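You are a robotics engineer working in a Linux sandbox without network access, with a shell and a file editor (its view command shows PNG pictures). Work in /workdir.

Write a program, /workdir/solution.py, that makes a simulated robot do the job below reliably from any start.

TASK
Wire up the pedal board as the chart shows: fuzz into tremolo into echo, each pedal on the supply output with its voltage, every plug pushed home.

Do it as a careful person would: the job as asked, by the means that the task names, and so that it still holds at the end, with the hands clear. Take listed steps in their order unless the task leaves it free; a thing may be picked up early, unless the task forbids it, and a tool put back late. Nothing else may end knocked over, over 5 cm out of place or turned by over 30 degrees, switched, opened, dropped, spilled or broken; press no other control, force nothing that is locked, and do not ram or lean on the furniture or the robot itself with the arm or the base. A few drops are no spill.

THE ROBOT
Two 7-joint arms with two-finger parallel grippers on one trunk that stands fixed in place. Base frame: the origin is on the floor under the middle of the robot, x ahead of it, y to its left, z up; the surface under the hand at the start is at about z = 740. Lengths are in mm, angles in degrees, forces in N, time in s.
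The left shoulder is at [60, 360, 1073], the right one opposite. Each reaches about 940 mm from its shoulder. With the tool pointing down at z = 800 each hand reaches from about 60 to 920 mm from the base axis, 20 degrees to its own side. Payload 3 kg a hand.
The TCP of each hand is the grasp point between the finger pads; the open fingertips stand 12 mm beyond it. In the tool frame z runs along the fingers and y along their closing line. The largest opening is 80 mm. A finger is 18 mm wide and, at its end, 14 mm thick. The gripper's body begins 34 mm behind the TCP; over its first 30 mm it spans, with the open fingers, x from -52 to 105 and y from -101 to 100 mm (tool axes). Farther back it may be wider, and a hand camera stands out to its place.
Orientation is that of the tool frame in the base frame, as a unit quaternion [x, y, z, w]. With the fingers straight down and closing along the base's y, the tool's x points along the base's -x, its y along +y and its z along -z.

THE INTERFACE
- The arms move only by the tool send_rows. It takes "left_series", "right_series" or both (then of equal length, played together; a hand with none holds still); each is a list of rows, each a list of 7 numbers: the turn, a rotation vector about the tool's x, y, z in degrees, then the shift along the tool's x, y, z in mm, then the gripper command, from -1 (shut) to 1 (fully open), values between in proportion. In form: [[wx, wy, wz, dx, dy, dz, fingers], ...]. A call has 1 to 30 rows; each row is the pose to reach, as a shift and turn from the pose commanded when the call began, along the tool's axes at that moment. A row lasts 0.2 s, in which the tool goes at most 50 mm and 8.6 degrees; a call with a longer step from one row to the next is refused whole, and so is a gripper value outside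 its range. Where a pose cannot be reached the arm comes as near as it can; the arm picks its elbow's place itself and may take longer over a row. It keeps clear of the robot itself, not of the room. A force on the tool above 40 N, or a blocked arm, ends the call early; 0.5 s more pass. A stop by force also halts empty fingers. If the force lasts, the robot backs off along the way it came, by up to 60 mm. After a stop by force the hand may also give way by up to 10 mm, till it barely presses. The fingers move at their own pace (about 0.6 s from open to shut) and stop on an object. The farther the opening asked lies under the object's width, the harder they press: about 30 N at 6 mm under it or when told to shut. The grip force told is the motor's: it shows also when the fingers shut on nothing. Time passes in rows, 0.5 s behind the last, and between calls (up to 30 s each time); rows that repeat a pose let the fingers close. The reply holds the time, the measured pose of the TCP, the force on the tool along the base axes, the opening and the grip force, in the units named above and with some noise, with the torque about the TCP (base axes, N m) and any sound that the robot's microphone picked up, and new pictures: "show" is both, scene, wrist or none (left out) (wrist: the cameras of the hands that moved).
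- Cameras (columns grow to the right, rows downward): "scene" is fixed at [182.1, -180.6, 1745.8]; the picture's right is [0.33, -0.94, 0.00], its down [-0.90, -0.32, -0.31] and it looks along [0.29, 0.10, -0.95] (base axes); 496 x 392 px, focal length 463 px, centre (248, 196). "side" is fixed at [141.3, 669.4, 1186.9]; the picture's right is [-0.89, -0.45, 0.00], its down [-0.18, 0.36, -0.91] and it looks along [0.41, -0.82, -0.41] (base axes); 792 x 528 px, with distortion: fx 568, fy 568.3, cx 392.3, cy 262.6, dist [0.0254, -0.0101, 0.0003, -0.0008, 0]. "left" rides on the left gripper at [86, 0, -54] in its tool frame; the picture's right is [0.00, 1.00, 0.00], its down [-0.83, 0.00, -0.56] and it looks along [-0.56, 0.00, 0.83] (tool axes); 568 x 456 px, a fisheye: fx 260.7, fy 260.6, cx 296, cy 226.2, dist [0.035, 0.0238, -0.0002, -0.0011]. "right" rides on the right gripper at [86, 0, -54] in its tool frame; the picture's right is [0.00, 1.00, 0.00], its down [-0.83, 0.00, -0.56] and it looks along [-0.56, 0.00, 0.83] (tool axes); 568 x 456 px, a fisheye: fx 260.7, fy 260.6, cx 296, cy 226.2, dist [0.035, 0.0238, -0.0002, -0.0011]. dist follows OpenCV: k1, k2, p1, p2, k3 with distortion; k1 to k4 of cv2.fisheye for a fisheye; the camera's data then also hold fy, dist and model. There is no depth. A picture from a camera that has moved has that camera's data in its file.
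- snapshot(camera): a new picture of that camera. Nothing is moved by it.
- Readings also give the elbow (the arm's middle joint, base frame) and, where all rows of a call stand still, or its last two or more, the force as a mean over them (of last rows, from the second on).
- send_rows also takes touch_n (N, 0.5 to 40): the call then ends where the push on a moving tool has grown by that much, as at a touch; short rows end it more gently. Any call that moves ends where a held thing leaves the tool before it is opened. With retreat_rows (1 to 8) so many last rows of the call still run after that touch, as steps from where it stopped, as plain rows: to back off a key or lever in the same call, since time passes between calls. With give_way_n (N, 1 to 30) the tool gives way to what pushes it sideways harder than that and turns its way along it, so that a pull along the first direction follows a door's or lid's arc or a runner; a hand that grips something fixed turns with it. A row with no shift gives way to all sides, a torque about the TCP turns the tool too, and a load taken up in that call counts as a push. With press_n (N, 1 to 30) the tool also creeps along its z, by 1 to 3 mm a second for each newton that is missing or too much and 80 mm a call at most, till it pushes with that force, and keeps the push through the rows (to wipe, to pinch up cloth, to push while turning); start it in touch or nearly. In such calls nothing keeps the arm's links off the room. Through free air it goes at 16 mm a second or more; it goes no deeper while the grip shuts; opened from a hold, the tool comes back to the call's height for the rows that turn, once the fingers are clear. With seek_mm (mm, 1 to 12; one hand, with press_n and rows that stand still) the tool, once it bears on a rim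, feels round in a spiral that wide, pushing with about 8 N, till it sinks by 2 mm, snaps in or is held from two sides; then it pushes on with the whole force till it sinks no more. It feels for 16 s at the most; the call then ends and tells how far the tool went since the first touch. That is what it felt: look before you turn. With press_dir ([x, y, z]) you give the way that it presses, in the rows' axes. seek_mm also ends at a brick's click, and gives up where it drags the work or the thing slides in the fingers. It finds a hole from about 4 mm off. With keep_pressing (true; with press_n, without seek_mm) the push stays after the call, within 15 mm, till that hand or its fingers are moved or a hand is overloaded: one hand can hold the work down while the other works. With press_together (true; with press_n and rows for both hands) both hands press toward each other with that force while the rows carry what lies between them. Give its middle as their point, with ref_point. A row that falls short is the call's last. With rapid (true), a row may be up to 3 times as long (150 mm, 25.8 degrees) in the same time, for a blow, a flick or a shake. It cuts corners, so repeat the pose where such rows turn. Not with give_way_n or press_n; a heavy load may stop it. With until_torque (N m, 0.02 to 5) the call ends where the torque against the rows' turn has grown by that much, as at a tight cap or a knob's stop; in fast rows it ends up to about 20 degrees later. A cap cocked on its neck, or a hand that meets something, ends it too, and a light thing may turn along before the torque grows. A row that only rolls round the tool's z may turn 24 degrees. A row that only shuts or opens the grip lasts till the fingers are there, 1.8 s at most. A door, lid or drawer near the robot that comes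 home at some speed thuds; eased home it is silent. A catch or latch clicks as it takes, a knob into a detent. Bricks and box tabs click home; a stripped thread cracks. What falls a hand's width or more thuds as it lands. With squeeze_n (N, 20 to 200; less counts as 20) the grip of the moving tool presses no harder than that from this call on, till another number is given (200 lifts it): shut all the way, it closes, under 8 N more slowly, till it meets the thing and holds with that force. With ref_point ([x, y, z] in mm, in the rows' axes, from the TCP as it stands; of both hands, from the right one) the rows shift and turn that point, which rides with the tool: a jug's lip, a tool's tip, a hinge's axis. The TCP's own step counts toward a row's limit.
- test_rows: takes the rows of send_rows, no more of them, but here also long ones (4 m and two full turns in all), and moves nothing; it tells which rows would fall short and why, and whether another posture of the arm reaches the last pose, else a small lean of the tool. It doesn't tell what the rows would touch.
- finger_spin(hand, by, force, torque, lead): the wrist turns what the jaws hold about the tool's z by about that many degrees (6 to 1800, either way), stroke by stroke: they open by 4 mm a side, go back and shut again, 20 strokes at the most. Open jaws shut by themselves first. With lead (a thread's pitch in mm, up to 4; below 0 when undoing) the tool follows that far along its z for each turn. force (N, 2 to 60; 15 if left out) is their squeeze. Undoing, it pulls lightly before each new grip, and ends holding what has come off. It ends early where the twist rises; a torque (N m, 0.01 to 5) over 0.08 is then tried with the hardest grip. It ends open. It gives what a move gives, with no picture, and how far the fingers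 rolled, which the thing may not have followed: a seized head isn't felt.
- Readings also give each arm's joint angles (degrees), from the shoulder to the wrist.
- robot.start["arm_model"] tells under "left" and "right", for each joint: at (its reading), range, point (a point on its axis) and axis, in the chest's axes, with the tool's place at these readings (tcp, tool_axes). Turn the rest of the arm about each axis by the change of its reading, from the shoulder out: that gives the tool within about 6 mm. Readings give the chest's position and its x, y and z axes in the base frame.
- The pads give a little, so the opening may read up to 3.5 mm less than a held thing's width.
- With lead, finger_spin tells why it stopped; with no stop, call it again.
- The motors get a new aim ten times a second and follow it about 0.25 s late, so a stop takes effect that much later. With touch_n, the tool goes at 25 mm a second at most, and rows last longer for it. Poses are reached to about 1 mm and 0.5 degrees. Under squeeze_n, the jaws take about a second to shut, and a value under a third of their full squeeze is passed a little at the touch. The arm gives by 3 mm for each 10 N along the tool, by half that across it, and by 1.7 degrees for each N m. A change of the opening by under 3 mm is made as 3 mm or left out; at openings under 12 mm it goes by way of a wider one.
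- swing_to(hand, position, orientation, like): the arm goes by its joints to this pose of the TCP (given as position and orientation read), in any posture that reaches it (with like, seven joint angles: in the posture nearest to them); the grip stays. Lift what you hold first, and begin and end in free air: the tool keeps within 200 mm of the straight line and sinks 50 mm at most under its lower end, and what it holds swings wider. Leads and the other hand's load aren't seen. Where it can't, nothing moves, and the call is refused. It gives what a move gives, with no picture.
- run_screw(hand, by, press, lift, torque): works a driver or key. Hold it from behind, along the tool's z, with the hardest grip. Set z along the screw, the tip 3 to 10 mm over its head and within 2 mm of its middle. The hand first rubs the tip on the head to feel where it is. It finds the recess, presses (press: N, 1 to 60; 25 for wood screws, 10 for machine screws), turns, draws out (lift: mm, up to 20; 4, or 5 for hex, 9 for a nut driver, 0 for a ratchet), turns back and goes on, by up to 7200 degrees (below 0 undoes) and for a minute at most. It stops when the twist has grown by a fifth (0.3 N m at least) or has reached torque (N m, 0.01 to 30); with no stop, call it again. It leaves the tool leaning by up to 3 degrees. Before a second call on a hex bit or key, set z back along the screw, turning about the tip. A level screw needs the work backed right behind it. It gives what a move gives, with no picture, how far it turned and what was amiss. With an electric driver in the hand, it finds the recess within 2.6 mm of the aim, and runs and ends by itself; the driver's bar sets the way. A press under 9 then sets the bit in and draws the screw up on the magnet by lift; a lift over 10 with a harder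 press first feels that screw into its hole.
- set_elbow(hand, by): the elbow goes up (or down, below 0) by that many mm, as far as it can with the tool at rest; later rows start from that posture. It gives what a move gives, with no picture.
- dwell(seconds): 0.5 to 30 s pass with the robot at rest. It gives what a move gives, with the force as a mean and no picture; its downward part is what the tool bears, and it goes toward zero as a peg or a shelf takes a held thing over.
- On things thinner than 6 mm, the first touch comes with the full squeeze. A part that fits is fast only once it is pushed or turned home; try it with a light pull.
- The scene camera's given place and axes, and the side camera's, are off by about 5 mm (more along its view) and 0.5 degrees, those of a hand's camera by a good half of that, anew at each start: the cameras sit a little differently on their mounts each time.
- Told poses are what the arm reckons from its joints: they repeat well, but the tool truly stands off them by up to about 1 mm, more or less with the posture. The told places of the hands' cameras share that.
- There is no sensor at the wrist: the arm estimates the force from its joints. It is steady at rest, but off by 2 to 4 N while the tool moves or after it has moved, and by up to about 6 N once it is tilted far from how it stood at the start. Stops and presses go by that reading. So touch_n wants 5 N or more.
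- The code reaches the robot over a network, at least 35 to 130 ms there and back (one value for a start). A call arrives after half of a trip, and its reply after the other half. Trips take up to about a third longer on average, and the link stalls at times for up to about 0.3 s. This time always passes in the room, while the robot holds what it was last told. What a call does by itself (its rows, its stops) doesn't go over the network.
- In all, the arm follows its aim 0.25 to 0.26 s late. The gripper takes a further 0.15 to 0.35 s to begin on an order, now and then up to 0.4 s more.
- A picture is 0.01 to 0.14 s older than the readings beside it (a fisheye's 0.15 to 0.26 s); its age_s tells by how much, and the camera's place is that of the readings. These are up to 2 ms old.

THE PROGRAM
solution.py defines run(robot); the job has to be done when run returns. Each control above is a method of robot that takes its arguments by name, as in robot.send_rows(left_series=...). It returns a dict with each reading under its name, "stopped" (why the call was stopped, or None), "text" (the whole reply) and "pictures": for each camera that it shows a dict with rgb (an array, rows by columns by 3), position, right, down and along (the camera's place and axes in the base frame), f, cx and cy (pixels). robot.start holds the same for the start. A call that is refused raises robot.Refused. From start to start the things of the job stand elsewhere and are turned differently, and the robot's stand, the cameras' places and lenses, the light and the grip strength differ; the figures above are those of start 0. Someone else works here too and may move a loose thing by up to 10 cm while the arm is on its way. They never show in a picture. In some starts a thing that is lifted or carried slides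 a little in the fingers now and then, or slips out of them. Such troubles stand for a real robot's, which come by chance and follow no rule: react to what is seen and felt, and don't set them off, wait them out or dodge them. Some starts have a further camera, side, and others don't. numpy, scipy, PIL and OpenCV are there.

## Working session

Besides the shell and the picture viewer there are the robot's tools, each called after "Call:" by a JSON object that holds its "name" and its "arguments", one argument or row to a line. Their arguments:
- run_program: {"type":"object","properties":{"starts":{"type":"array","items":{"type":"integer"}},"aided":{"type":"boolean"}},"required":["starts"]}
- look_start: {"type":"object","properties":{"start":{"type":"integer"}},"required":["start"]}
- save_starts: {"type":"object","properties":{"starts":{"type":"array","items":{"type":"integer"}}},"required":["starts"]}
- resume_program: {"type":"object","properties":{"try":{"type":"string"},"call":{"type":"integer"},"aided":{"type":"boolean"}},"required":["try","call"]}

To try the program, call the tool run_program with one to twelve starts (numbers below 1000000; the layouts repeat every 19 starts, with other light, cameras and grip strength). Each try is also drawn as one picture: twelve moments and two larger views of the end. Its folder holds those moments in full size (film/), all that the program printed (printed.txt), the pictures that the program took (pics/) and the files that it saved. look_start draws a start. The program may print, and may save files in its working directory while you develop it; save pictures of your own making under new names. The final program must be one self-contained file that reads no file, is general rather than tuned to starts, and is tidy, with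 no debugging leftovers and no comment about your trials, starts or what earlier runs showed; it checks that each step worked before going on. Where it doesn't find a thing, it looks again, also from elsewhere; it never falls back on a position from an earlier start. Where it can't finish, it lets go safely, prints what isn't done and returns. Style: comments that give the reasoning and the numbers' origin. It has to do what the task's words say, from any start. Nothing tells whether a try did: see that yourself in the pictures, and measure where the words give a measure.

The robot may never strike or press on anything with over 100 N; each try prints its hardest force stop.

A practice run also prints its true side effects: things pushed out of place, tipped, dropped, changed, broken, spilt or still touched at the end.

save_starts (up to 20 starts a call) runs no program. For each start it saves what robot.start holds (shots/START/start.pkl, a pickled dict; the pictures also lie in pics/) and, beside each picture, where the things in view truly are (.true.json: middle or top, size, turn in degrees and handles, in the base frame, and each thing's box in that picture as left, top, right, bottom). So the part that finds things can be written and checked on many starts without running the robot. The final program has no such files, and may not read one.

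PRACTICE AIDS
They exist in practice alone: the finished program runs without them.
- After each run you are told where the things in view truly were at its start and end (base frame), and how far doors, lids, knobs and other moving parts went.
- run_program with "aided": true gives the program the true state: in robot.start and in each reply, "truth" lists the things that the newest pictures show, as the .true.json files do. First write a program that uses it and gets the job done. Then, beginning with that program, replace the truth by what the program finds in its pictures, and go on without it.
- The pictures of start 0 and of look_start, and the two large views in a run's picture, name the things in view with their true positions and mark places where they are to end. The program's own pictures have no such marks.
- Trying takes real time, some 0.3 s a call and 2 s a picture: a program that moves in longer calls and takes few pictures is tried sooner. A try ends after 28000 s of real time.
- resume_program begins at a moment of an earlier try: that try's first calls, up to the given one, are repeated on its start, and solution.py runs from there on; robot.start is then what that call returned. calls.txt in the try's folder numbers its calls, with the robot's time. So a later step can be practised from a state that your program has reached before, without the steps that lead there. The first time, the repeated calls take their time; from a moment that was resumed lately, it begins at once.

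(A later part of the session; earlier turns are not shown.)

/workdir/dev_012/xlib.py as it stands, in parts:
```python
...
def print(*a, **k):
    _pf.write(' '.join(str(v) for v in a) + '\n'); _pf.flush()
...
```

```bash
cd /workdir/dev; cat p2_see.py devlog.py devjob.py devres.py build.sh w.sh v.sh mkres.py
```

```text
# ---------------------------------------------------------------------------------------------
# The leads
# ---------------------------------------------------------------------------------------------
@dataclass(frozen=True)
class Kind:
    """A kind of lead. Places along a plug count forward from its shoulder, the front of the
    handle, which bears on the jack once the plug is home."""
    name: str
    layer: int          # of the Scene
    radius: float       # of the handle
    handle: float       # its length
    pin: float          # its length
    cord_radius: float
    cord_lengths: tuple     # the shortest and the longest


RED, BLACK, METAL, BARE, HIDDEN = range(5)      # the layers of a Scene
PATCH = Kind("patch", RED, radius=6.5, handle=28.0, pin=30.0, cord_radius=2.5, cord_lengths=(424.0, 432.0))
POWER = Kind("power", BLACK, radius=5.0, handle=26.0, pin=9.5, cord_radius=1.5, cord_lengths=(420.0, 468.0))
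PLUG_TAIL = 38.0        # from the shoulder back to where the cord begins, in both kinds
PIN_RADIUS = 3.2


@dataclass(eq=False)
class Plug:
    kind: Kind
    shoulder: np.ndarray
    heading: float
    score: float = 1.0

    def point(self, along, across=0.0):
        along, across = (np.asarray(v, float)[..., None] for v in (along, across))
        return self.shoulder + along * unit(self.heading) + across * unit(self.heading + 90.0)

    def distance(self, other):
        return float(np.linalg.norm((self.shoulder - other.shoulder)[:2]))

    def covers(self, points, margin, tail=PLUG_TAIL):
        """Which points lie within `margin` of the plug, seen from above."""
        offset = points - self.shoulder
        along, across = offset @ unit(self.heading), abs(offset @ unit(self.heading + 90.0))
        radius = np.where(along > margin, PIN_RADIUS, self.kind.radius)
        return (along > -tail - margin) & (along < self.kind.pin + margin) & (across < radius + margin)


def lattice(*spans, step):
    """Points that fill a box, given by its (from, to) along each axis."""
    lines = [np.linspace(low, high, int(np.ceil(abs(high - low) / most)) + 1)
             for (low, high), most in zip(spans, np.broadcast_to(step, len(spans)))]
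    return np.stack(np.meshgrid(*lines, indexing="ij"), -1).reshape(-1, len(spans))


def hand_parts(opening):
    """The hand as boxes in the tool frame; the first five are what its own camera sees of it."""
    half = opening / 2.0
    parts = []
    for side in (1.0, -1.0):
        parts.append(((-9.0, 9.0), (side * half, side * (half + FINGER_THICKNESS)), (-8.0, FINGERTIP)))
        parts.append(((-10.0, 10.0), (side * (half + 5.0), side * (half + 29.0)), (-35.0, -8.0)))
    return parts + [((-22.0, 22.0), (-100.0, 100.0), (-90.0, -34.0)),      # body
                    ((-52.0, -22.0), (-20.0, 20.0), (-90.0, -44.0)),       # block on its front
                    ((60.0, 112.0), (-25.0, 25.0), (-90.0, -44.0))]        # camera


def board_parts(plugged):
    """The board and the plugs in it as boxes in board coordinates."""
    parts = [(PLATE[:2], (b, b + PLATE[3] / 2), (8.0, 20.0)) for b in np.linspace(*PLATE[2:], 5)[:4]]
    parts += [((0.0, BOX_DEPTH), (b - BOX_WIDTH / 2, b + BOX_WIDTH / 2), (20.0, BOX_TOP)) for b in BOXES.values()]
    parts += [((KNOB_FRONT, 60.0), (BOXES[name] - 40.0, BOXES[name] + 40.0), (BOX_TOP, KNOB_TOP)) for name in BOX_HUES]
    return parts + [((-PLUG_TAIL, 0.0), (JACKS[name][0] - 6.5, JACKS[name][0] + 6.5),
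                     (JACK_HEIGHT - 6.5, JACK_HEIGHT + 6.5)) for name in plugged]


class Scene:
    """A map of the table top in cells of 1 mm, put together from hand-camera pictures. Its
    layers tell, from 0 to 1, how far a cell shows red lead, black lead, metal, bare wood, or
    nothing because it is hidden."""

    CORNER, SHAPE = np.array([0.0, -1000.0]), (1100, 1800)
    HEIGHT = 5.5        # above the table, where the axes of lying plugs are

    def __init__(self):
        self.layers = np.zeros((*self.SHAPE, 5), np.float32)
        self.layers[..., HIDDEN] = 1.0
        self.detail = np.zeros(self.SHAPE, np.float32)      # px per mm of the picture used

    def add(self, view, board, plugged, edge):
        """Take over the cells that this picture shows in more detail than the earlier ones."""
        level = board.origin[2] + self.HEIGHT
        above = view.position[2] - level
        middle = (view.position[:2] - self.CORNER).astype(int)
        window = tuple(slice(max(0, at - int(2 * above)), min(size, at + int(2 * above)))
                       for at, size in zip(middle, self.SHAPE))
        x, y = np.mgrid[window] + self.CORNER[:, None, None]
        points = np.stack([x, y, np.full_like(x, level)], -1)
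        distance = np.linalg.norm(points - view.position, axis=2)
        detail = view.picture["f"] * above / distance ** 2
        solids = [board.point(*lattice(*part, step=30.0).T) for part in board_parts(plugged)]
        visible = (view.sample(points, view.open_pixels(solids)) > 0.99) & (detail > 0.4)
        visible &= edge.coordinates(points)[0] > 2.0
        if visible.sum() < 1000:
            return
        layers = classify(view.sample(points, view.rgb.astype(np.float32)) + 1.0, visible, detail)
        # A cell beside something that hides others yields to a picture with a clear view.
        margin = cv2.distanceTransform(visible.astype(np.uint8), cv2.DIST_L2, 3)
        detail = visible * detail * np.clip(0.3 + margin / 30.0, 0.0, 1.0)
        better = detail > self.detail[window]
        self.layers[window][better] = layers[better]
        self.detail[window][better] = detail[better]

    def at(self, points):
        """All layers at the points, along a new last axis."""
        cells = np.clip(np.asarray(points)[..., :2] - self.CORNER, 0.0, np.array(self.SHAPE) - 1.001)
        row, column = np.moveaxis(cells.astype(int), -1, 0)
        down, right = np.moveaxis(cells % 1.0, -1, 0)[..., None].astype(np.float32)
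        return sum(self.layers[row + i, column + j] * abs(1 - i - down) * abs(1 - j - right)
                   for i in (0, 1) for j in (0, 1))

    def plug_scores(self, kind, poses):
        """How much each pose (x, y, heading) looks like a plug: about 1 at best."""
        r, length = kind.radius, kind.handle
        regions = [((2.0 - length, -1.5), (0.0, r - 3.0)),                  # the handle's core
                   ((2.0 - length, -1.5), (r - 2.0, r - 1.0)),              # its edges
                   ((2.0 - length, -1.5), (r + 1.5, r + 3.0)),              # beside it
                   ((1.5, 5.0), (3.5, r)),                                  # before the shoulder
                   ((2.0, kind.pin - 2.0), (0.0, 1.5)),                     # the pin
                   ((kind.pin + 2.0, kind.pin + 9.0), (0.0, 2.0)),          # beyond the tip
                   ((-PLUG_TAIL - 4.0, -length), (0.0, 1.0)),               # strain relief and cord
                   ((-PLUG_TAIL - 2.0, -length - 5.0), (r - 0.5, r + 1.0))]     # beside those
        turn = np.radians(poses[:, 2:])
        means = []
        for region in regions:
            along, across = lattice(*region, step=2.0).T
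            along, across = np.r_[along, along], np.r_[across, -across]
            seen = self.at(np.stack([poses[:, :1] + along * np.cos(turn) - across * np.sin(turn),
                                     poses[:, 1:2] + along * np.sin(turn) + across * np.cos(turn)], -1))
            means.append(seen.mean(1))
        core, edges, beside, before, pin, beyond, tail, beside_tail = means
        own, other = kind.layer, RED + BLACK - kind.layer
        # A cord of the other colour may lie over a plug, so that counts as half a match.
        filled = [part[:, own] + 0.5 * part[:, other] * np.minimum(1.0, 1.5 * core[:, own]) for part in (core, edges)]
        return (0.5 * filled[0] + 0.9 * filled[1] + 0.25 * pin[:, METAL] + 0.25 * tail[:, own]
                - 0.35 * beside[:, own] - 0.2 * before[:, own] - 0.25 * pin[:, own] - 0.15 * beyond[:, own]
                - 0.2 * beside_tail[:, own] - 0.3 * (1.0 - beside[:, [RED, BLACK, BARE]].sum(1)).clip(0.0) - 0.8)

    def plugs(self, kind, table, least=0.45):
        """All plugs of a kind that lie in view, the surest first."""
        thick = cv2.GaussianBlur(self.layers[..., kind.layer], (0, 0), 0.6 * kind.radius)
        cells = np.argwhere((thick > 0.68) & (thick >= ndimage.maximum_filter(thick, 3) - 0.03))
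        cells = np.unique(cells // 2, axis=0) * 2.0 + 0.5 + self.CORNER
        if not len(cells):
            return []
        headings = np.arange(0.0, 360.0, 10.0)
        shoulders = cells[:, None] + kind.handle / 2 * unit(headings)[:, :2]
        poses = np.column_stack([shoulders.reshape(-1, 2), np.tile(headings, len(cells))])
        middles = np.repeat(cells, len(headings), axis=0)
        scores = self.plug_scores(kind, poses)
        found = []
        while scores.max() > least - 0.2:
            pose = poses[scores.argmax()]
            scores[np.linalg.norm(middles - middles[scores.argmax()], axis=1) < 1.5 * kind.radius] = -1.0
            for size in (1.0, 1.0, 0.5, 0.5, 0.25):
                # Shifts of the handle's middle and turns about it.
                trials = size * lattice((-1.0, 1.0), (-1.0, 1.0), (-1.0, 1.0), step=1.0) * [1.0, 1.0, 3.0] + pose
                trials[:, :2] += kind.handle / 2 * (unit(trials[:, 2]) - unit(pose[2]))[:, :2]
                tried = self.plug_scores(kind, trials)
                pose = trials[tried.argmax()]
            plug = Plug(kind, np.r_[pose[:2], table + kind.radius], wrapped(pose[2]), float(tried.max()))
            if plug.score > least:
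                found.append(plug)
        found.sort(key=lambda plug: -plug.score)
        apart = []
        for plug in found:
            body = plug.point(np.linspace(4.0 - kind.handle, -4.0, 5))
            if all(cdist(body, other.point(np.linspace(-kind.handle, 0.0, 14))).min() > 1.2 * kind.radius
                   for other in apart):
                apart.append(plug)
        return apart

    def trace(self, plug, reach):
        """Follow a plug's cord in steps of 4 mm, along all ways that it may take at crossings and
        through hidden places. A cord's bend changes only slowly, so a turn onto another cord is
        costly. Yields each length with the ways' ends, headings and costs, the cheapest first."""
        kind, step, keep = plug.kind, 4.0, 2500
        changes = np.array([-6.0, -2.5, -1.0, 0.0, 1.0, 2.5, 6.0])      # of the bend, in degrees a step
        points, headings = plug.point([-PLUG_TAIL])[:, :2], np.array([plug.heading + 180.0])
        bends, costs = np.zeros(1), np.zeros(1)
        for length in np.arange(step, reach, step):
            parents, change = np.repeat(np.arange(len(costs)), len(changes)), np.tile(changes, len(costs))
            bends = np.clip(bends[parents] + change, -25.0, 25.0)
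            headings = headings[parents] + bends
            points = points[parents] + step * unit(headings)[:, :2]
            seen = self.at(points)
            covered = seen[:, [RED + BLACK - kind.layer, METAL, HIDDEN]].max(1)
            costs = (costs[parents] + (change / 4.0) ** 2 + (bends / 25.0) ** 2
                     + 2.0 * (1.0 - np.maximum(np.minimum(1.3 * seen[:, kind.layer], 1.0), 0.85 * covered)))
            # Only the cheapest way to each place, heading and bend goes on. Hidden ground gets
            # coarser bins, or the many ways through it would crowd out the rest.
            coarse = np.where(seen[:, HIDDEN:] > 0.5, 3.0, 1.0)
            bins = np.floor(np.column_stack([points / 2.0, headings % 360.0 / 5.0, bends / 3.0]) / coarse) * coarse
            order = costs.argsort()
            order = order[np.sort(np.unique(bins[order] @ [1e8, 1e4, 1e2, 1.0], return_index=True)[1])][:keep]
            points, headings, bends, costs = points[order], headings[order], bends[order], costs[order]
            yield length, points, headings, costs

    def follow(self, plug, ends):
        """For each plug in `ends`, the cost of the best way to it that has a cord's length."""
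        best = np.full(len(ends), np.inf)
        for length, points, headings, costs in self.trace(plug, plug.kind.cord_lengths[1] + 40.0):
            wrong_length = ((length - np.clip(length, *plug.kind.cord_lengths)) / 8.0) ** 2
            for index, end in enumerate(ends):
                miss = np.linalg.norm(points - end.point(-PLUG_TAIL)[:2], axis=1)
                arrival = np.maximum(miss - 2.5, 0.0) + (wrapped(headings - end.heading) / 15.0) ** 2
                best[index] = min(best[index], (costs + arrival).min() + wrong_length)
        return best


def disc(diameter):
    return cv2.getStructuringElement(cv2.MORPH_ELLIPSE, (diameter, diameter))


def classify(rgb, visible, detail):
    """The layers of a Scene from a rectified picture. Colours count relative to the wood around
    them, which takes out the light and the camera's colour cast."""
    brightness = rgb.sum(2)
    near = visible & (detail > 0.5 * detail[visible].max())
    low, high = np.percentile(brightness[near], [55.0, 90.0])       # the table is lighter than the floor
    typical = np.median(rgb[near & (brightness >= low) & (brightness <= high)], axis=0)
    smooth = cv2.GaussianBlur(rgb, (0, 0), 1.0)
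    no_cord = smooth[..., 1] > 0.88 * cv2.morphologyEx(smooth[..., 1], cv2.MORPH_CLOSE, disc(11))
    wood = typical
    for span in (41, 13):       # first the light's slow changes, then the shadows
        red, green, blue = np.moveaxis(smooth / wood, 2, 0)
        woody = (visible & no_cord & (green > 0.45) & (abs(red / green - 1.02) < 0.12)
                 & (abs(blue / green - 0.95) < 0.17)).astype(np.float32)
        weight, total = (cv2.blur(cv2.blur(image, (span, span)), (span, span))
                         for image in (woody, rgb * woody[..., None]))
        wood = (total + 0.03 * wood) / (weight[..., None] + 0.03)
    red, green, blue = np.moveaxis(rgb / wood, 2, 0)
    # Against the wood, red lead shows as (1.0, 0.4, 0.4), black as (0.3, 0.3, 0.4) with grey
    # highlights, a pin as (0.7, 0.8, 1.0) and a shadow as (0.8, 0.8, 0.8).
    reds = np.clip(((red - green) / np.maximum(red, 0.6) - 0.12) / 0.33, 0.0, 1.0)
    greys = np.clip(((blue - red) / np.maximum(red, 0.4) - 0.05) / 0.2, 0.0, 1.0)
    blacks = np.clip((0.72 + 0.12 * greys - red) / 0.27, 0.0, 1.0)
    layers = np.stack([reds, blacks * (1.0 - reds), greys * np.clip((red - 0.4) / 0.2, 0.0, 1.0)], -1)
    # What stays off the wood's colour over more than 30 mm is no lead, but floor or furniture.
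    foreign = (((layers.max(2) > 0.3) | (green < 0.6)) & visible).astype(np.uint8)
    foreign = cv2.morphologyEx(foreign, cv2.MORPH_OPEN, disc(31))
    table = (visible & (foreign == 0))[..., None]
    return np.concatenate([layers * table, (1.0 - layers.max(2, keepdims=True)) * table, ~visible[..., None]], 2)


def plug_in_jack(view, board, jack, kind):
    """The plug that sticks in a jack, as seen from above, and its gap to home; None if there is
    none. The gap is taken between the back of its handle and the jack's ring in the same
    picture, so that errors of the board's pose drop out."""
    step, (middle, ring_radius) = 0.25, JACKS[jack]

    def strip(image, a, across):
        return view.sample(board.point(a[:, None], middle + across, JACK_HEIGHT), image)

    # From above, the ring is a thin white line on both sides of the plug; the label comes after it.
    a, beside = np.arange(-9.0, 15.0, step), np.linspace(kind.radius + 0.7, ring_radius, 5)
    white = strip(view.whiteness(), a, np.r_[-beside, beside]).mean(1)
    peaks = white[12:-12] - np.maximum(white[:-24], white[24:])
    first = np.argmax(peaks > 0.3 * peaks.max())
    face = a[12 + first + peaks[first:first + 10].argmax()]

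    along, across = np.arange(-PLUG_TAIL - 5.0, -14.0, step), np.arange(-8.0, 8.1, step)
    radius = np.interp(along, [-PLUG_TAIL + 1.4, -PLUG_TAIL + 1.5, -kind.handle - 0.1, -kind.handle],
                       [kind.cord_radius, 2.8, 3.8, kind.radius])
    outline = cv2.GaussianBlur((abs(across) < radius[:, None]).astype(np.float32), (0, 0), 1.5)
    a, b = face + np.arange(along[0] - kind.pin + 1.0, along[-1] + 2.0, step), np.arange(-13.0, 13.1, step)
    green = strip(view.rgb[..., 1].astype(np.float32), a, b)        # both kinds are dark in green
    darkness = np.clip((0.8 - green / np.percentile(green, 75.0)) / 0.3, 0.0, 1.0).astype(np.float32)
    match = cv2.matchTemplate(darkness, outline, cv2.TM_CCOEFF_NORMED)
    row, column = np.unravel_index(match.argmax(), match.shape)
    if match[row, column] < 0.7:
        return None
    shoulder = a[row] - along[0]
    plug = Plug(kind, board.point(shoulder, middle + b[column] - across[0], JACK_HEIGHT), board.heading, match[row, column])
    return plug, face - 2.0 - shoulder


# ---- development only ----
import pickle as _pickle, time as _time, builtins as _b
_pf = open('out.txt', 'w')
def dbg(*a):
    _pf.write(' '.join(str(v) for v in a) + '\n'); _pf.flush()
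np.set_printoptions(precision=1, suppress=True, linewidth=200)
class Logged:
    def __init__(s, robot):
        s._r = robot; s.start = robot.start; s.Refused = robot.Refused; s.n = 0; s.k = 0; s.e = 0; s.tag = ''; s.last = dict(robot.start); s.extra = {}
        s.f = open('log.pks', 'wb')
    def __getattr__(s, name):
        def f(**kw):
            r = getattr(s._r, name)(**kw)
            if name != 'test_rows':
                s.n += 1
                s.last.update(r)
                if r.get('pictures'):
                    _pickle.dump((s.tag, s.n, {k: v for k, v in s.last.items() if k != 'arm_model'}, dict(s.extra)), s.f); s.f.flush(); s.k += len(r["pictures"]); s.e += 1
                if r.get('stopped') or r.get('heard'): dbg('      call', s.n, name, 't', r['clock'], r.get('heard', ''), '|', (r.get('stopped') or '')[:130])
            return r
        return f

def _truth(self): return [t for t in self.robot.last.get('truth', []) if 'plug' in t['name']]
def _note(self):
    self.robot.extra[self.arm.side] = (self.board.origin, self.board.heading, self.arm.mount); self.robot.extra['plugged'] = set(self.plugged)
def _ab(self, p):
    if p is None: return '-'
    a, b, _ = self.board.coordinates(p.shoulder); return '(%d,%d,%d)' % (a, b, wrapped(p.heading - self.board.heading))
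def _report(self, found):
    dbg('SURVEY', round(self.arm.readings['clock']), 'pic', self.robot.e, 'board', self.board.origin[:2], round(self.board.heading, 1), ' | '.join(l.kind.name[1] + ' ' + ' '.join(self.ab(e) + ('' if e in self.lying else '?') + ('' if e is None or e.score > .7 else '%.2f' % e.score) for e in l.ends) for l in self.leads if l.ends), 'extra', [self.ab(p) for k in found for p in found[k] if p not in self.lying])
    im = render(self.scene, self.lying); cv2.imwrite('scene%03d.jpg' % self.robot.e, im[..., ::-1])
def render(sc, plugs):
    w = np.argwhere(sc.detail > 0); lo, hi = w.min(0), w.max(0); l = sc.layers[lo[0]:hi[0], lo[1]:hi[1]]
    im = np.ascontiguousarray(np.clip(l[...,RED,None]*[255,40,40]+l[...,METAL,None]*[60,200,255]*(1-l[...,BLACK,None])+l[...,BARE,None]*[230,220,190]+l[...,HIDDEN,None]*[90,90,130]+np.clip(1-l.sum(2),0,1)[...,None]*[60,120,60],0,255).astype(np.uint8))
    P = lambda p: (int(round(p[1]-sc.CORNER[1]-lo[1])), int(round(p[0]-sc.CORNER[0]-lo[0])))
    for p in plugs: cv2.line(im, P(p.point(-p.kind.handle)), P(p.point(0)), (0,255,0), 1); cv2.circle(im, P(p.point(0)), 3, (0,160,0), 1)
    return im[::-1, ::-1]
def _inhand(self, plug):
    T = _truth(self); arm = self.arm
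    if not T: return ''
    t = min(T, key=lambda u: np.linalg.norm(np.array(u['centre']) - arm.position))
    return '%s yaw %d tilt %s' % (arm.axes.T @ (np.array(t['centre']) - arm.position), wrapped(2 * (t['yaw'] - 90 - arm.heading)) / 2, t['tilt'])
def _seated(self, jack):
    T = _truth(self)
    if not T: return ''
    t = min(T, key=lambda u: np.linalg.norm(np.array(u['centre']) - self.board.jack(jack)))
    return np.array(self.board.coordinates(t['centre'])) - [-3.4 if 'red' in t['name'] else -13.8, JACKS[jack][0], 40]
def _final(self):
    dbg('END plugged', len(self.plugged), 'doubts', self.doubts, 'clock', round(self.arm.readings['clock']), 'pics', self.robot.k)
Job.note, Job.ab, Job.report, Job.inhand, Job.seated, Job.final = _note, _ab, _report, _inhand, _seated, _final

# ---- resume harness ----
import os as _os
def run(robot):
    spec = _pickle.load(open('/workdir/dev/resume.pkl', 'rb'))
    robot = Logged(robot); robot.start = {**spec['start'], **robot.start}
    job = Job(robot)
    for arm in job.arms:
        o, h, m = spec['extra'][arm.side]; arm.mount = m; arm.table = o[2]
    job.arm = next(a for a in job.arms if a.side == spec['side'])
    o, h, m = spec['extra'][spec['side']]; job.board = Board(o, h); job.plugged = set(spec['extra']['plugged'])
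    exec(spec['code'], globals(), {'job': job})
cd /workdir/dev; cat p1_base.py p2_see.py p3_plan.py p4_job.py devlog.py devjob.py > ../solution.py; python3 -m py_compile ../solution.py
# compact log: RUN from to
grep -E "SURVEY|MOVE|TROUBLE|lay at|CAME|^    again|BOARD|no arr|not seen|limit at" /workdir/runs/$1/out.txt | sed -e 's/ board \[[^]]*\] [-0-9.]*//; s/along -15.0 slant 0 lean 0.0//; s/ extra \[\]//; s/ open [0-9]*//; s/SURVEY [0-9]* pic/S/; s/  MOVE [0-9]*/ M/' | sed -n "${2:-1},${3:-40}p" | cut -c1-${4:-130}
grep -v -E "option|identify|^      call.*(sank|snap)|elbow|  ->|calibrated" /workdir/runs/$1/out.txt | sed -e 's/it sank and bears again, or is held from two/sank/; s/array//g' | cut -c1-${2:-190}
import sys,pickle,os; sys.path.insert(0,'/workdir/dev')
from lg import *
run,i,code=sys.argv[1],int(sys.argv[2]),open(sys.argv[3]).read()
e=load(run)[i]; st=pickle.load(open('/workdir/shots/0/start.pkl','rb'))
spec=dict(start={'arm_model':st['arm_model'],'chest position':st['chest position']},extra=e[3],side=side(e),code=code)
src=open('/workdir/dev/devres.py').read().replace("_pickle.load(open('/workdir/dev/resume.pkl', 'rb'))","_pickle.loads(%r)"%pickle.dumps(spec))
os.system('sh /workdir/dev/build.sh'); open('/workdir/solution.py','a').write(src); print('call',e[1],e[0],e[3]['plugged'])
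```

```bash
cd /workdir; ls; ls runs | tail -20; ls shots | head -40; ls runs/018* | head; cat dev/sc.py dev/lg.py; nproc; free -g
```

```text
__pycache__
dev
dev_012
pics
runs
shots
solution.py
start0
tab.py
view
012_start13
012_start6
012_start9
013_start9
014_start6
015_start9
016_start6
017_start9
018_start14
018_start15
018_start16
018_start17
018_start18
018_start22
018_start23
018_start24
018_start26
018_start27
018_start30
018_start31
0
1
10
11
12
13
14
15
16
17
18
2
3
4
5
6
7
8
9
runs/018_start14:
calls.txt
film
film.png
log.pks
out.txt
pics
printed.txt
scene024.jpg
scene030.jpg
import sys,glob,cv2,numpy as np
sys.path.insert(0,'/workdir/dev'); from lg import sheet
ims=[]
for spec in sys.argv[1].split(','):
    if ':' in spec: run,spec=spec.split(':')
    fs=sorted(glob.glob(f'/workdir/runs/{run}/scene*.jpg'))
    f=fs[int(spec[1:])] if spec[0]=='n' else f'/workdir/runs/{run}/scene{int(spec):03d}.jpg'
    im=cv2.imread(f)[...,::-1]
    m=((im[...,0].astype(int)-im[...,1])>120)&(im[...,0]>200); ys,xs=np.nonzero(m); cx=int(np.median(xs)) if len(xs) else im.shape[1]//2
    W=int(sys.argv[4]) if len(sys.argv)>4 else 800
    x0=max(0,min(cx-W//2,im.shape[1]-W)); im=np.ascontiguousarray(im[-380:,x0:x0+W]); cv2.putText(im,f'{run[4:]} {f[-7:-4]}',(5,22),0,0.8,(255,255,0),2); ims.append(im)
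sheet(ims,int(sys.argv[2]) if len(sys.argv)>2 else 2,float(sys.argv[3]) if len(sys.argv)>3 else 0.55)
import pickle,glob,sys,numpy as np,cv2
def load(run):
    out=[]
    with open(f'/workdir/runs/{run}/log.pks','rb') as f:
        while True:
            try: out.append(pickle.load(f))
            except EOFError: break
    return out
def pic(e): return next(iter(e[2]['pictures'].values()))
def side(e): return next(iter(e[2]['pictures']))
def sheet(ims,cols=3,scale=1.0,name='a'):
    h=max(i.shape[0] for i in ims); w=max(i.shape[1] for i in ims)
    ims=[cv2.copyMakeBorder(i if i.ndim==3 else np.dstack([i]*3),0,h-i.shape[0],0,w-i.shape[1],cv2.BORDER_CONSTANT) for i in ims]
    while len(ims)%cols: ims.append(np.zeros_like(ims[0]))
    S=np.vstack([np.hstack(ims[i:i+cols]) for i in range(0,len(ims),cols)])
    if scale!=1: S=cv2.resize(S,None,fx=scale,fy=scale,interpolation=cv2.INTER_AREA)
    cv2.imwrite(f'/workdir/view/{name}.png',S[...,::-1])
if __name__=='__main__':
    L=load(sys.argv[1])
    if len(sys.argv)<3: print([(i,e[0],side(e)[0],e[1]) for i,e in enumerate(L)]); sys.exit()
    ims=[]
    for i in map(int,sys.argv[2].split(',')):
        im=np.ascontiguousarray(pic(L[i])['rgb'][::-1,::-1] if side(L[i]) in('left','right') else pic(L[i])['rgb']); cv2.putText(im,f'{i} {L[i][0]}',(5,20),0,0.6,(255,255,0),2); ims.append(im)
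    sheet(ims,int(sys.argv[3]) if len(sys.argv)>3 else 3,float(sys.argv[4]) if len(sys.argv)>4 else 1)
2
               total        used        free      shared  buff/cache   available
Mem:               3           0           3           0           0           3
Swap:              0           0           0
```

```bash
cd /workdir/dev; python3 sc.py 018_start14:n0,018_start15:n0,018_start17:n0,018_start23:n0,018_start27:n0,018_start16:n0,012_start6:n0,012_start9:n0,012_start10:n0,012_start13:n0 2 0.8 900
```

```text
(no output)
```

View /workdir/view/a.png

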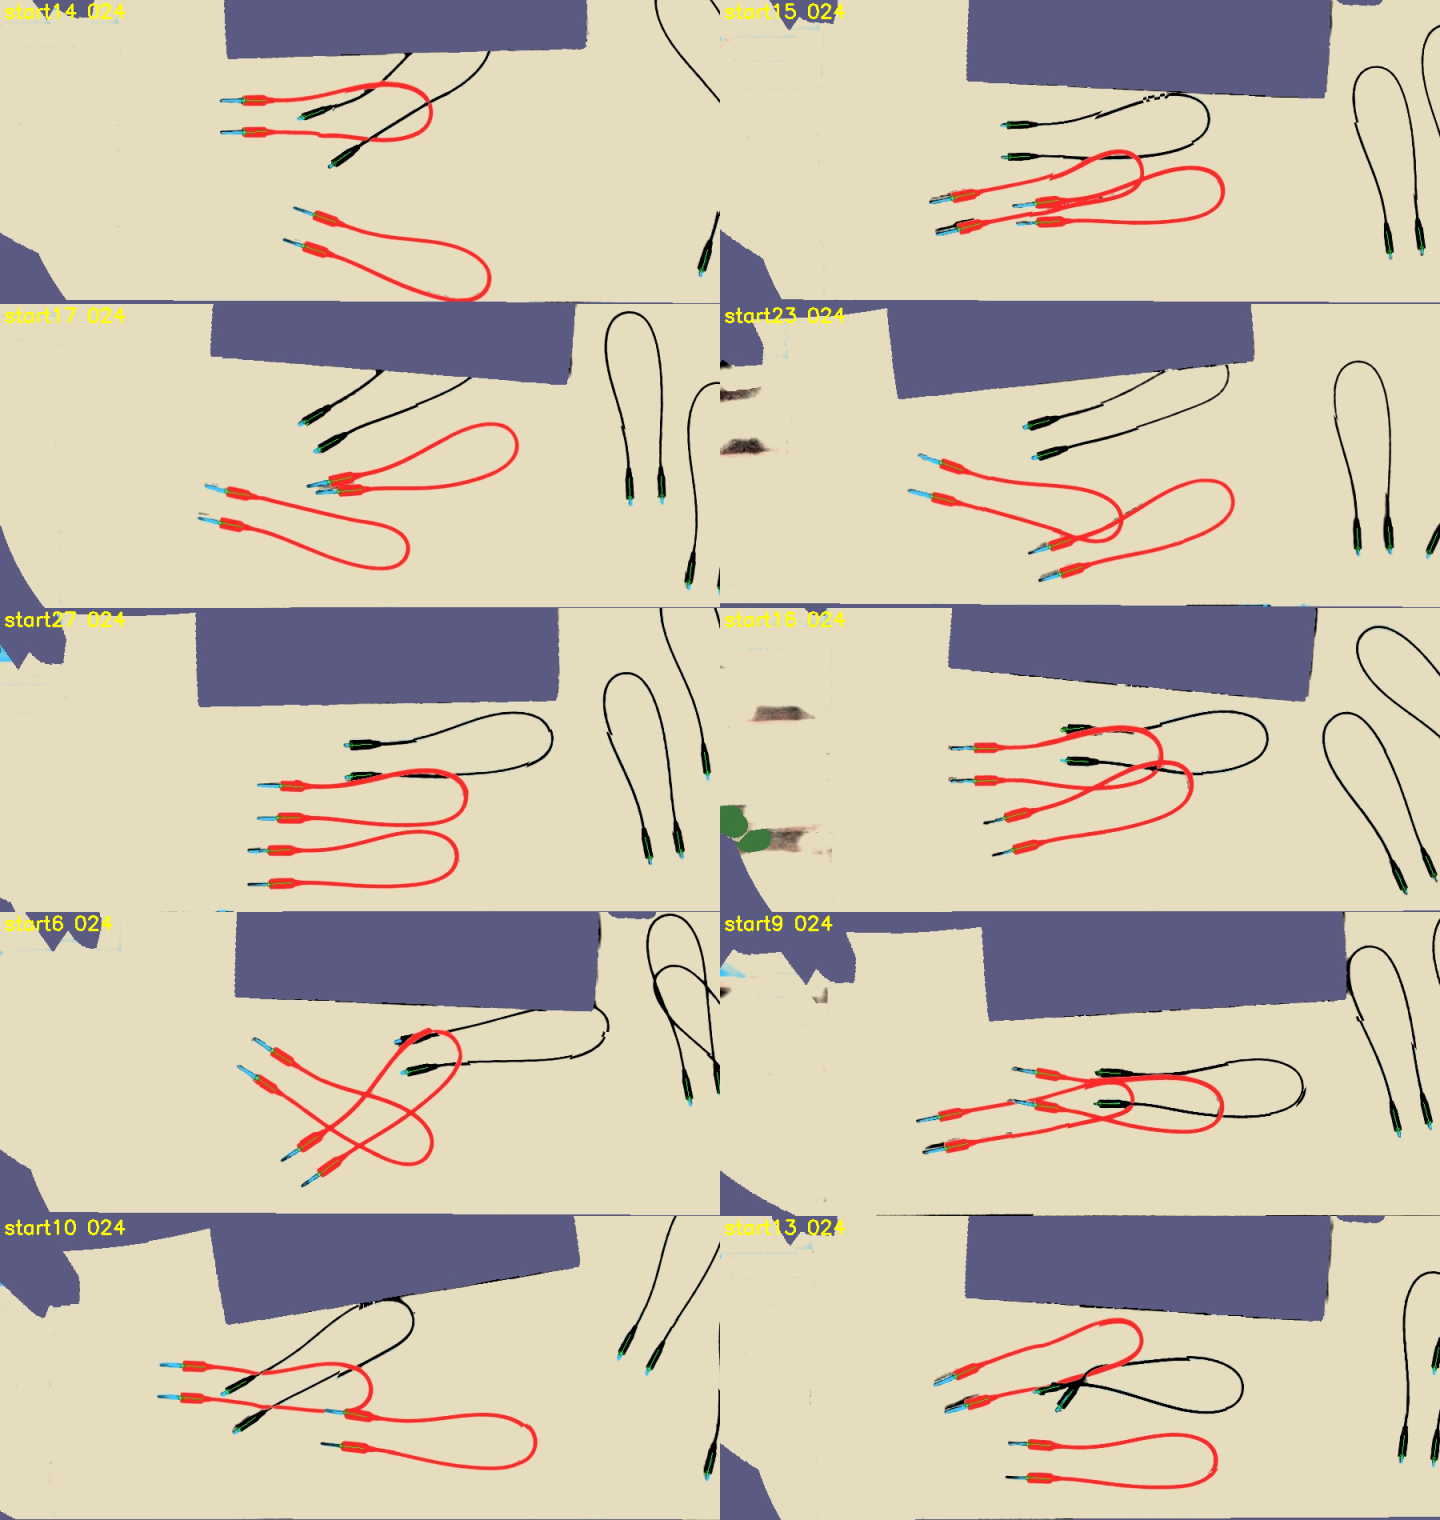

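```bash
cd /workdir/runs; python3 - <<'E'
import re,glob
for f in sorted(glob.glob('018_*/out.txt')):
    L=open(f).read().split('\n')
    for i,l in enumerate(L):
        if 'MOVE' in l and 'plug in' in l:
            blk=[]
            for m in L[i+1:]:
                if 'SURVEY' in m or 'MOVE' in m or 'again' in m: break
                blk.append(m)
            t=' '.join(blk)
            mv=re.search(r'MOVE \d+ (\w+) plug in (\w+) (\S+) -> (.*) cost (\S+) along \S+ slant (\S+) lean (\S+)',l)
            g=re.search(r'grasp short (\S+) width (\S+)',t); p=re.search(r'pre (\[.*?\]) yaw (\S+) tilt (\S+)',t); s=re.search(r'seek depth (\S+) off (\[.*?\]) (\d)',t)
            pu=re.findall(r'push (\S+) (\S+) F \[.*?\] (\d)',t)
            ok = s and float(s[1])>=2.5 and (s[3]!='0' or (pu and pu[-1][2]!='0'))
            if mv[2]=='power' and (not ok or mv[7]!='0.0'):
                print(f[9:11],mv[1][0],mv[4].replace(' ',''),'sl',mv[6],'ln',mv[7],'sh',g and g[1],'w',g and g[2],p and (re.sub(' +',' ',p[1]),p[2],p[3]),s and (s[1],re.sub(' +',' ',s[2])),[(a,b,c) for a,b,c in pu][-1:],'OK' if ok else '')
E
```

```text
14 r fuzz9V sl 0 ln 0.0 sh -0.2 w 8.5 ('[-2.2 0.5 9.4]', '0', '90') None [] 
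15 l fuzz9V sl 0 ln 0.0 sh 0.2 w 8.6 ('[-3. 0.2 9.6]', '0', '90') None [] 
15 l supply9V sl 0 ln 10.0 sh 0.0 w 8.6 ('[-3.3 -0.5 10.9]', '0', '90') None [] 
15 l tremolo18V sl 0 ln 0.0 sh 0.2 w 8.6 ('[-3.2 0.3 9.2]', '0', '90') None [] 
15 l supply18V sl -15 ln 0.0 sh 0.3 w 8.6 ('[-1.6 -0.1 9. ]', '8', '93') None [] 
15 r echo12V sl 0 ln 0.0 sh -0.0 w 8.6 ('[-2.5 0.9 8.8]', '-2', '91') None [] 
15 r supply12V sl 0 ln 10.0 sh 0.5 w 8.6 ('[-3.1 0.8 11. ]', '0', '90') None [] 
16 r fuzz9V sl 0 ln 0.0 sh 0.0 w 8.5 ('[-5.1 -0.8 9. ]', '0', '90') None [] 
16 r fuzz9V sl 0 ln 0.0 sh 0.1 w 8.5 ('[-2.9 0.2 9. ]', '0', '90') None [] 
16 l supply9V sl 0 ln 0.0 sh 2.9 w 8.2 ('[-2.5 -0.3 12.3]', '2', '91') ('7.4', '[-2.1 -2.6 2.6]') [('13.0', '8.8', '0')] 
16 l supply9V sl 0 ln 10.0 sh 0.3 w 8.5 ('[-2.4 0. 10.5]', '0', '90') None [] 
16 l tremolo18V sl 0 ln 0.0 sh -0.0 w 8.5 ('[-3. -1. 8.]', '-2', '91') None [] 
16 l supply18V sl 0 ln 0.0 sh -0.6 w 8.5 ('[-3.7 -0.5 9.1]', '0', '90') None [] 
16 r echo12V sl -15 ln 0.0 sh 0.4 w 8.5 ('[-0. -0.2 8.7]', '0', '90') None [] 
16 l supply12V sl 0 ln 0.0 sh 0.1 w 8.5 ('[-4. -0.4 9.6]', '2', '89') None [] 
17 r fuzz9V sl 0 ln 0.0 sh -0.6 w 8.5 ('[-2.4 -0.2 8.7]', '3', '89') None [] 
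17 r supply9V sl 0 ln 0.0 sh -0.0 w 8.5 ('[-2.3 0.6 8.6]', '-1', '90') None [] 
17 r fuzz9V sl 0 ln 0.0 sh -0.0 w 8.5 ('[-5.3 0.3 8.7]', '0', '90') None [] 
17 r tremolo18V sl 0 ln 0.0 sh -0.4 w 8.5 ('[-2.3 -0.2 8.2]', '0', '90') None [] 
18 r supply9V sl 0 ln 0.0 sh 0.8 w 8.4 ('[-3.6 0.3 10. ]', '1', '90') None [] 
18 r fuzz9V sl 0 ln 0.0 sh 0.2 w 8.4 ('[-1.5 0.2 9.4]', '3', '89') None [] 
18 l tremolo18V sl 0 ln 0.0 sh -0.2 w 8.4 ('[-2.8 -0.8 9.1]', '-11', '93') None [] 
18 l supply18V sl 0 ln 0.0 sh 0.1 w 8.4 ('[-4.3 -0.9 8. ]', '3', '89') None [] 
18 l echo12V sl 0 ln 0.0 sh 0.4 w 8.4 ('[-3.4 -0.9 8.1]', '-4', '91') None [] 
18 l supply12V sl 0 ln 0.0 sh 0.1 w 8.4 ('[-4. -0.1 8.8]', '-1', '90') None [] 
22 l fuzz9V sl 0 ln 0.0 sh -0.2 w 8.5 ('[-2. -0.9 8.1]', '-2', '91') None [] 
22 l supply9V sl -15 ln 0.0 sh -0.2 w 8.7 ('[-3.3 -0.7 8.4]', '-1', '90') None [] 
22 r tremolo18V sl 0 ln 0.0 sh 0.2 w 8.5 ('[-1.6 -0.9 8.3]', '-2', '91') None [] 
22 r supply18V sl 15 ln 0.0 sh -0.2 w 8.5 ('[-3.9 -0.8 9.2]', '0', '90') None [] 
22 r echo12V sl 0 ln 0.0 sh 0.1 w 8.5 ('[-2.9 -1.4 10. ]', '-10', '93') None [] 
22 r supply12V sl 0 ln 10.0 sh 0.2 w 8.5 ('[-2.4 -0.7 11.7]', '-1', '90') None [] 
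22 r supply12V sl 0 ln 10.0 sh -0.2 w 8.5 ('[-3.9 -1.6 12.2]', '0', '90') None [] 
22 r supply12V sl -15 ln 10.0 sh 0.2 w 8.5 ('[-3.2 -1. 12.1]', '0', '91') None [] 
23 r fuzz9V sl 0 ln 0.0 sh None w None None None [] 
23 l fuzz9V sl 15 ln 0.0 sh 1.2 w 8.4 ('[-4. -0. 10.4]', '-1', '91') None [] 
23 r supply9V sl -15 ln 10.0 sh -0.8 w 8.4 ('[-1.3 1.4 9.1]', '0', '91') None [] 
23 r tremolo18V sl 0 ln 10.0 sh -0.9 w 8.4 ('[-3.5 1.2 9.7]', '-2', '91') None [] 
23 r tremolo18V sl 0 ln 10.0 sh 0.4 w 8.4 ('[-3.6 1.3 10.7]', '-53', '91') None [] 
23 r supply18V sl -15 ln 10.0 sh -0.2 w 8.4 ('[-3.2 1.3 10.1]', '-16', '92') None [] 
23 r echo12V sl 0 ln 10.0 sh 0.3 w 8.4 ('[-3.1 1.6 10.8]', '-1', '90') None [] 
23 r echo12V sl 0 ln 0.0 sh -0.3 w 8.7 ('[-1.7 1.1 3.7]', '19', '74') None [] 
23 r supply9V sl 0 ln 0.0 sh -0.5 w 8.4 ('[-2. 1. 8.1]', '0', '89') None [] 
23 l supply18V sl 0 ln 10.0 sh 0.5 w 8.4 ('[-3.2 -0.2 10.5]', '-53', '83') None [] 
23 r supply18V sl 0 ln 0.0 sh -0.1 w 8.4 ('[-2.1 0.9 8.1]', '20', '88') None [] 
23 l supply12V sl 0 ln 0.0 sh -0.3 w 8.4 ('[-3.1 -0.1 8.7]', '0', '90') None [] 
24 r fuzz9V sl 0 ln 0.0 sh -0.5 w 8.6 ('[-1.8 -0.6 9.2]', '10', '87') None [] 
24 r supply9V sl 0 ln 0.0 sh 0.1 w 8.6 ('[-1.8 -0.2 9.6]', '4', '89') None [] 
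24 r tremolo18V sl 0 ln 0.0 sh -0.3 w 8.6 ('[-1.7 0. 8.6]', '-2', '91') None [] 
24 r supply18V sl 0 ln 0.0 sh 0.2 w 8.6 ('[-1.7 -0.4 9.1]', '-2', '91') None [] 
24 r echo12V sl 0 ln 0.0 sh 0.2 w 8.6 ('[-1.7 -0.5 9. ]', '0', '90') None [] 
24 r supply12V sl 0 ln 0.0 sh 0.0 w 8.6 ('[-3.2 -0.1 9.3]', '0', '90') None [] 
26 r fuzz9V sl 15 ln 0.0 sh 1.2 w 9.0 ('[-5.6 0.2 8.1]', '-35', '100') None [] 
26 r fuzz9V sl 0 ln 0.0 sh 1.1 w 8.6 ('[-2.6 -0.1 9.7]', '16', '96') None [] 
26 r supply9V sl 0 ln 0.0 sh -0.2 w 8.6 ('[-3.1 -0.3 9.7]', '-2', '90') None [] 
26 r tremolo18V sl 0 ln 0.0 sh 0.1 w 8.6 ('[-3. -0.7 9. ]', '3', '89') None [] 
26 r supply18V sl -15 ln 10.0 sh -0.7 w 8.6 ('[-4.5 -0.1 10.5]', '-1', '90') None [] 
26 r echo12V sl 0 ln 0.0 sh -0.7 w 8.6 ('[-2.4 -0. 8.7]', '-4', '91') None [] 
26 r supply12V sl 0 ln 0.0 sh 0.3 w 8.6 ('[-2.4 -0.4 9. ]', '1', '90') None [] 
27 r fuzz9V sl 0 ln 0.0 sh 0.5 w 8.8 ('[-1.8 -0. 5.4]', '33', '72') None [] 
27 r fuzz9V sl 0 ln 0.0 sh 0.7 w 8.8 ('[-0.2 -0.2 6.8]', '5', '102') ('5.2', '[-4.3 -3.8 -6.2]') [('16.0', '-4.1', '0')] 
27 r fuzz9V sl -15 ln 10.0 sh 0.3 w 8.6 ('[ 0.2 -0.4 8.6]', '-3', '82') ('2.4', '[-7.1 0.7 0.9]') [] 
27 r fuzz9V sl 0 ln 0.0 sh 1.2 w 8.6 ('[ 0.4 -0.2 8.2]', '60', '81') None [] 
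30 r fuzz9V sl 0 ln 0.0 sh -0.1 w 8.4 ('[-3. 0.4 8.5]', '-1', '90') None [] 
30 r supply9V sl 0 ln 0.0 sh -0.5 w 8.4 ('[-3. 0.2 7.7]', '0', '90') None [] 
30 r tremolo18V sl 0 ln 0.0 sh 0.1 w 8.4 ('[-3.7 0.4 8.8]', '-3', '91') None [] 
30 r supply18V sl 15 ln 0.0 sh 0.2 w 8.4 ('[-2.6 -0.1 9.6]', '-5', '91') None [] 
30 r echo12V sl 15 ln 0.0 sh 0.6 w 8.4 ('[-1.7 -0.1 9.1]', '5', '89') None [] 
30 r supply12V sl 0 ln 0.0 sh -0.7 w 8.4 ('[-2.5 0.6 8. ]', '0', '90') None [] 
31 r fuzz9V sl 0 ln 0.0 sh 0.5 w 8.4 ('[-2.4 -0.5 10.1]', '-3', '91') None [] 
31 r supply9V sl 0 ln 0.0 sh -0.2 w 8.4 ('[-2.4 0.2 8.3]', '0', '90') None [] 
31 r tremolo18V sl 0 ln 10.0 sh 0.2 w 8.4 ('[-2.8 -0.1 11.3]', '0', '90') None [] 
31 l supply18V sl 0 ln 0.0 sh -0.3 w 8.4 ('[-3. 0.5 10. ]', '0', '90') None [] 
31 r echo12V sl -15 ln 10.0 sh 0.3 w 8.4 ('[-3.2 -0.7 10.7]', '-1', '90') None [] 
31 r echo12V sl 0 ln 0.0 sh 0.7 w 8.4 ('[-2.3 -0.4 11.2]', '0', '89') None [] 
31 l supply12V sl 0 ln 0.0 sh -0.3 w 8.4 ('[-2.3 -0. 7.7]', '11', '91') None [] 
```

```bash
cd /workdir/runs; grep -A14 "MOVE.*plug in power.*supply 12 V" 018_start22/out.txt | cut -c1-230 | grep -v -E "option|identify|SURVEY" | head -50
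```

```text
  MOVE 937 right plug in power (-96,-373,-70) -> supply 12 V cost 0.4 along -15.0 slant 0 lean 10.0 open 16 
    grasp short 0.2 width 8.5 force [ 1.  -1.   2.4] [-3.  -0.3 11.8] yaw 0 tilt 90
    pre [-2.4 -0.7 11.7] yaw -1 tilt 90 8.5 [-1.1  0.3  0.4] [ 38.7  63.5  12.7  62.7 -25.   50.1  63.6]
      call 339 send_rows t 967.1  | stopped in row 3 (right hand): it sank and bears again, or is held from two sides; the commanded pose is now the measured one
    seek depth 2.1 off [-7.4  0.3  0.5] 0
    lay at (-105,-259,0)
  MOVE 1011 right plug in power (-106,-264,-3) -> supply 12 V cost 0.4 along -15.0 slant 0 lean 10.0 open 16 
    grasp short -0.2 width 8.5 force [ 1.3 -0.2  1.4] [-3.3 -1.  11.5] yaw 0 tilt 90
    pre [-3.9 -1.6 12.2] yaw 0 tilt 90 8.5 [0.9 0.2 0.5] [ 44.6  63.1   3.2  62.4 -14.2  49.3  58.7]
      call 367 send_rows t 1040.6  | stopped in row 3 (right hand): it sank and bears again, or is held from two sides; the commanded pose is now the measured one
    seek depth 0.8 off [-8.7  0.4  0.3] 0
    lay at (-104,-260,0)
      swung [-40.3 -21.5   1.3 144.6   0.4  57.  -39.7]
  MOVE 1087 right plug in power (-105,-263,-2) -> supply 12 V cost 1.7 along -15.0 slant -15 lean 10.0 open 21 
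    grasp short 0.2 width 8.5 force [ 0.4 -1.8  0.8] [-2.7 -1.2 11.3] yaw 0 tilt 91
    pre [-3.2 -1.  12.1] yaw 0 tilt 91 8.5 [0.1 0.  0.8] [ 34.5  64.6  19.6  62.5 -32.2  51.4  66.3]
      call 396 send_rows t 1123.5 snap | stopped in row 3 (right hand): it sank and bears again, or is held from two sides; the commanded pose is now the measured one
    seek depth 6.0 off [-3.5  0.   0.6] 1
    INSPECT tremolo OUT 1.0 0.85 [-0.2 -0.4 -0.2]
    INSPECT tremolo 18 V 1.2 0.87 [-1.1 -0.1 -0.2]
    INSPECT tremolo IN 0.2 0.84 [-0.7 -0.3 -0.2]
    INSPECT fuzz OUT 0.0 0.85 [-0.1 -1.1 -0.2]
    INSPECT fuzz 9 V 1.8 0.91 [-1.  -0.9 -0.2]
    INSPECT echo 12 V 0.8 0.93 [ 0.  -0.5 -0.2]
    INSPECT echo IN -1.2 0.84 [-1.6 -0.8 -0.2]
    INSPECT supply 18 V 0.0 0.94 [ 0.4 -1.3 -0.2]
    INSPECT supply 12 V 0.0 0.92 [ 0.1 -1.2  0.8]
    INSPECT supply 9 V 0.0 0.93 [ 0.8 -1.1 -0.2]
```

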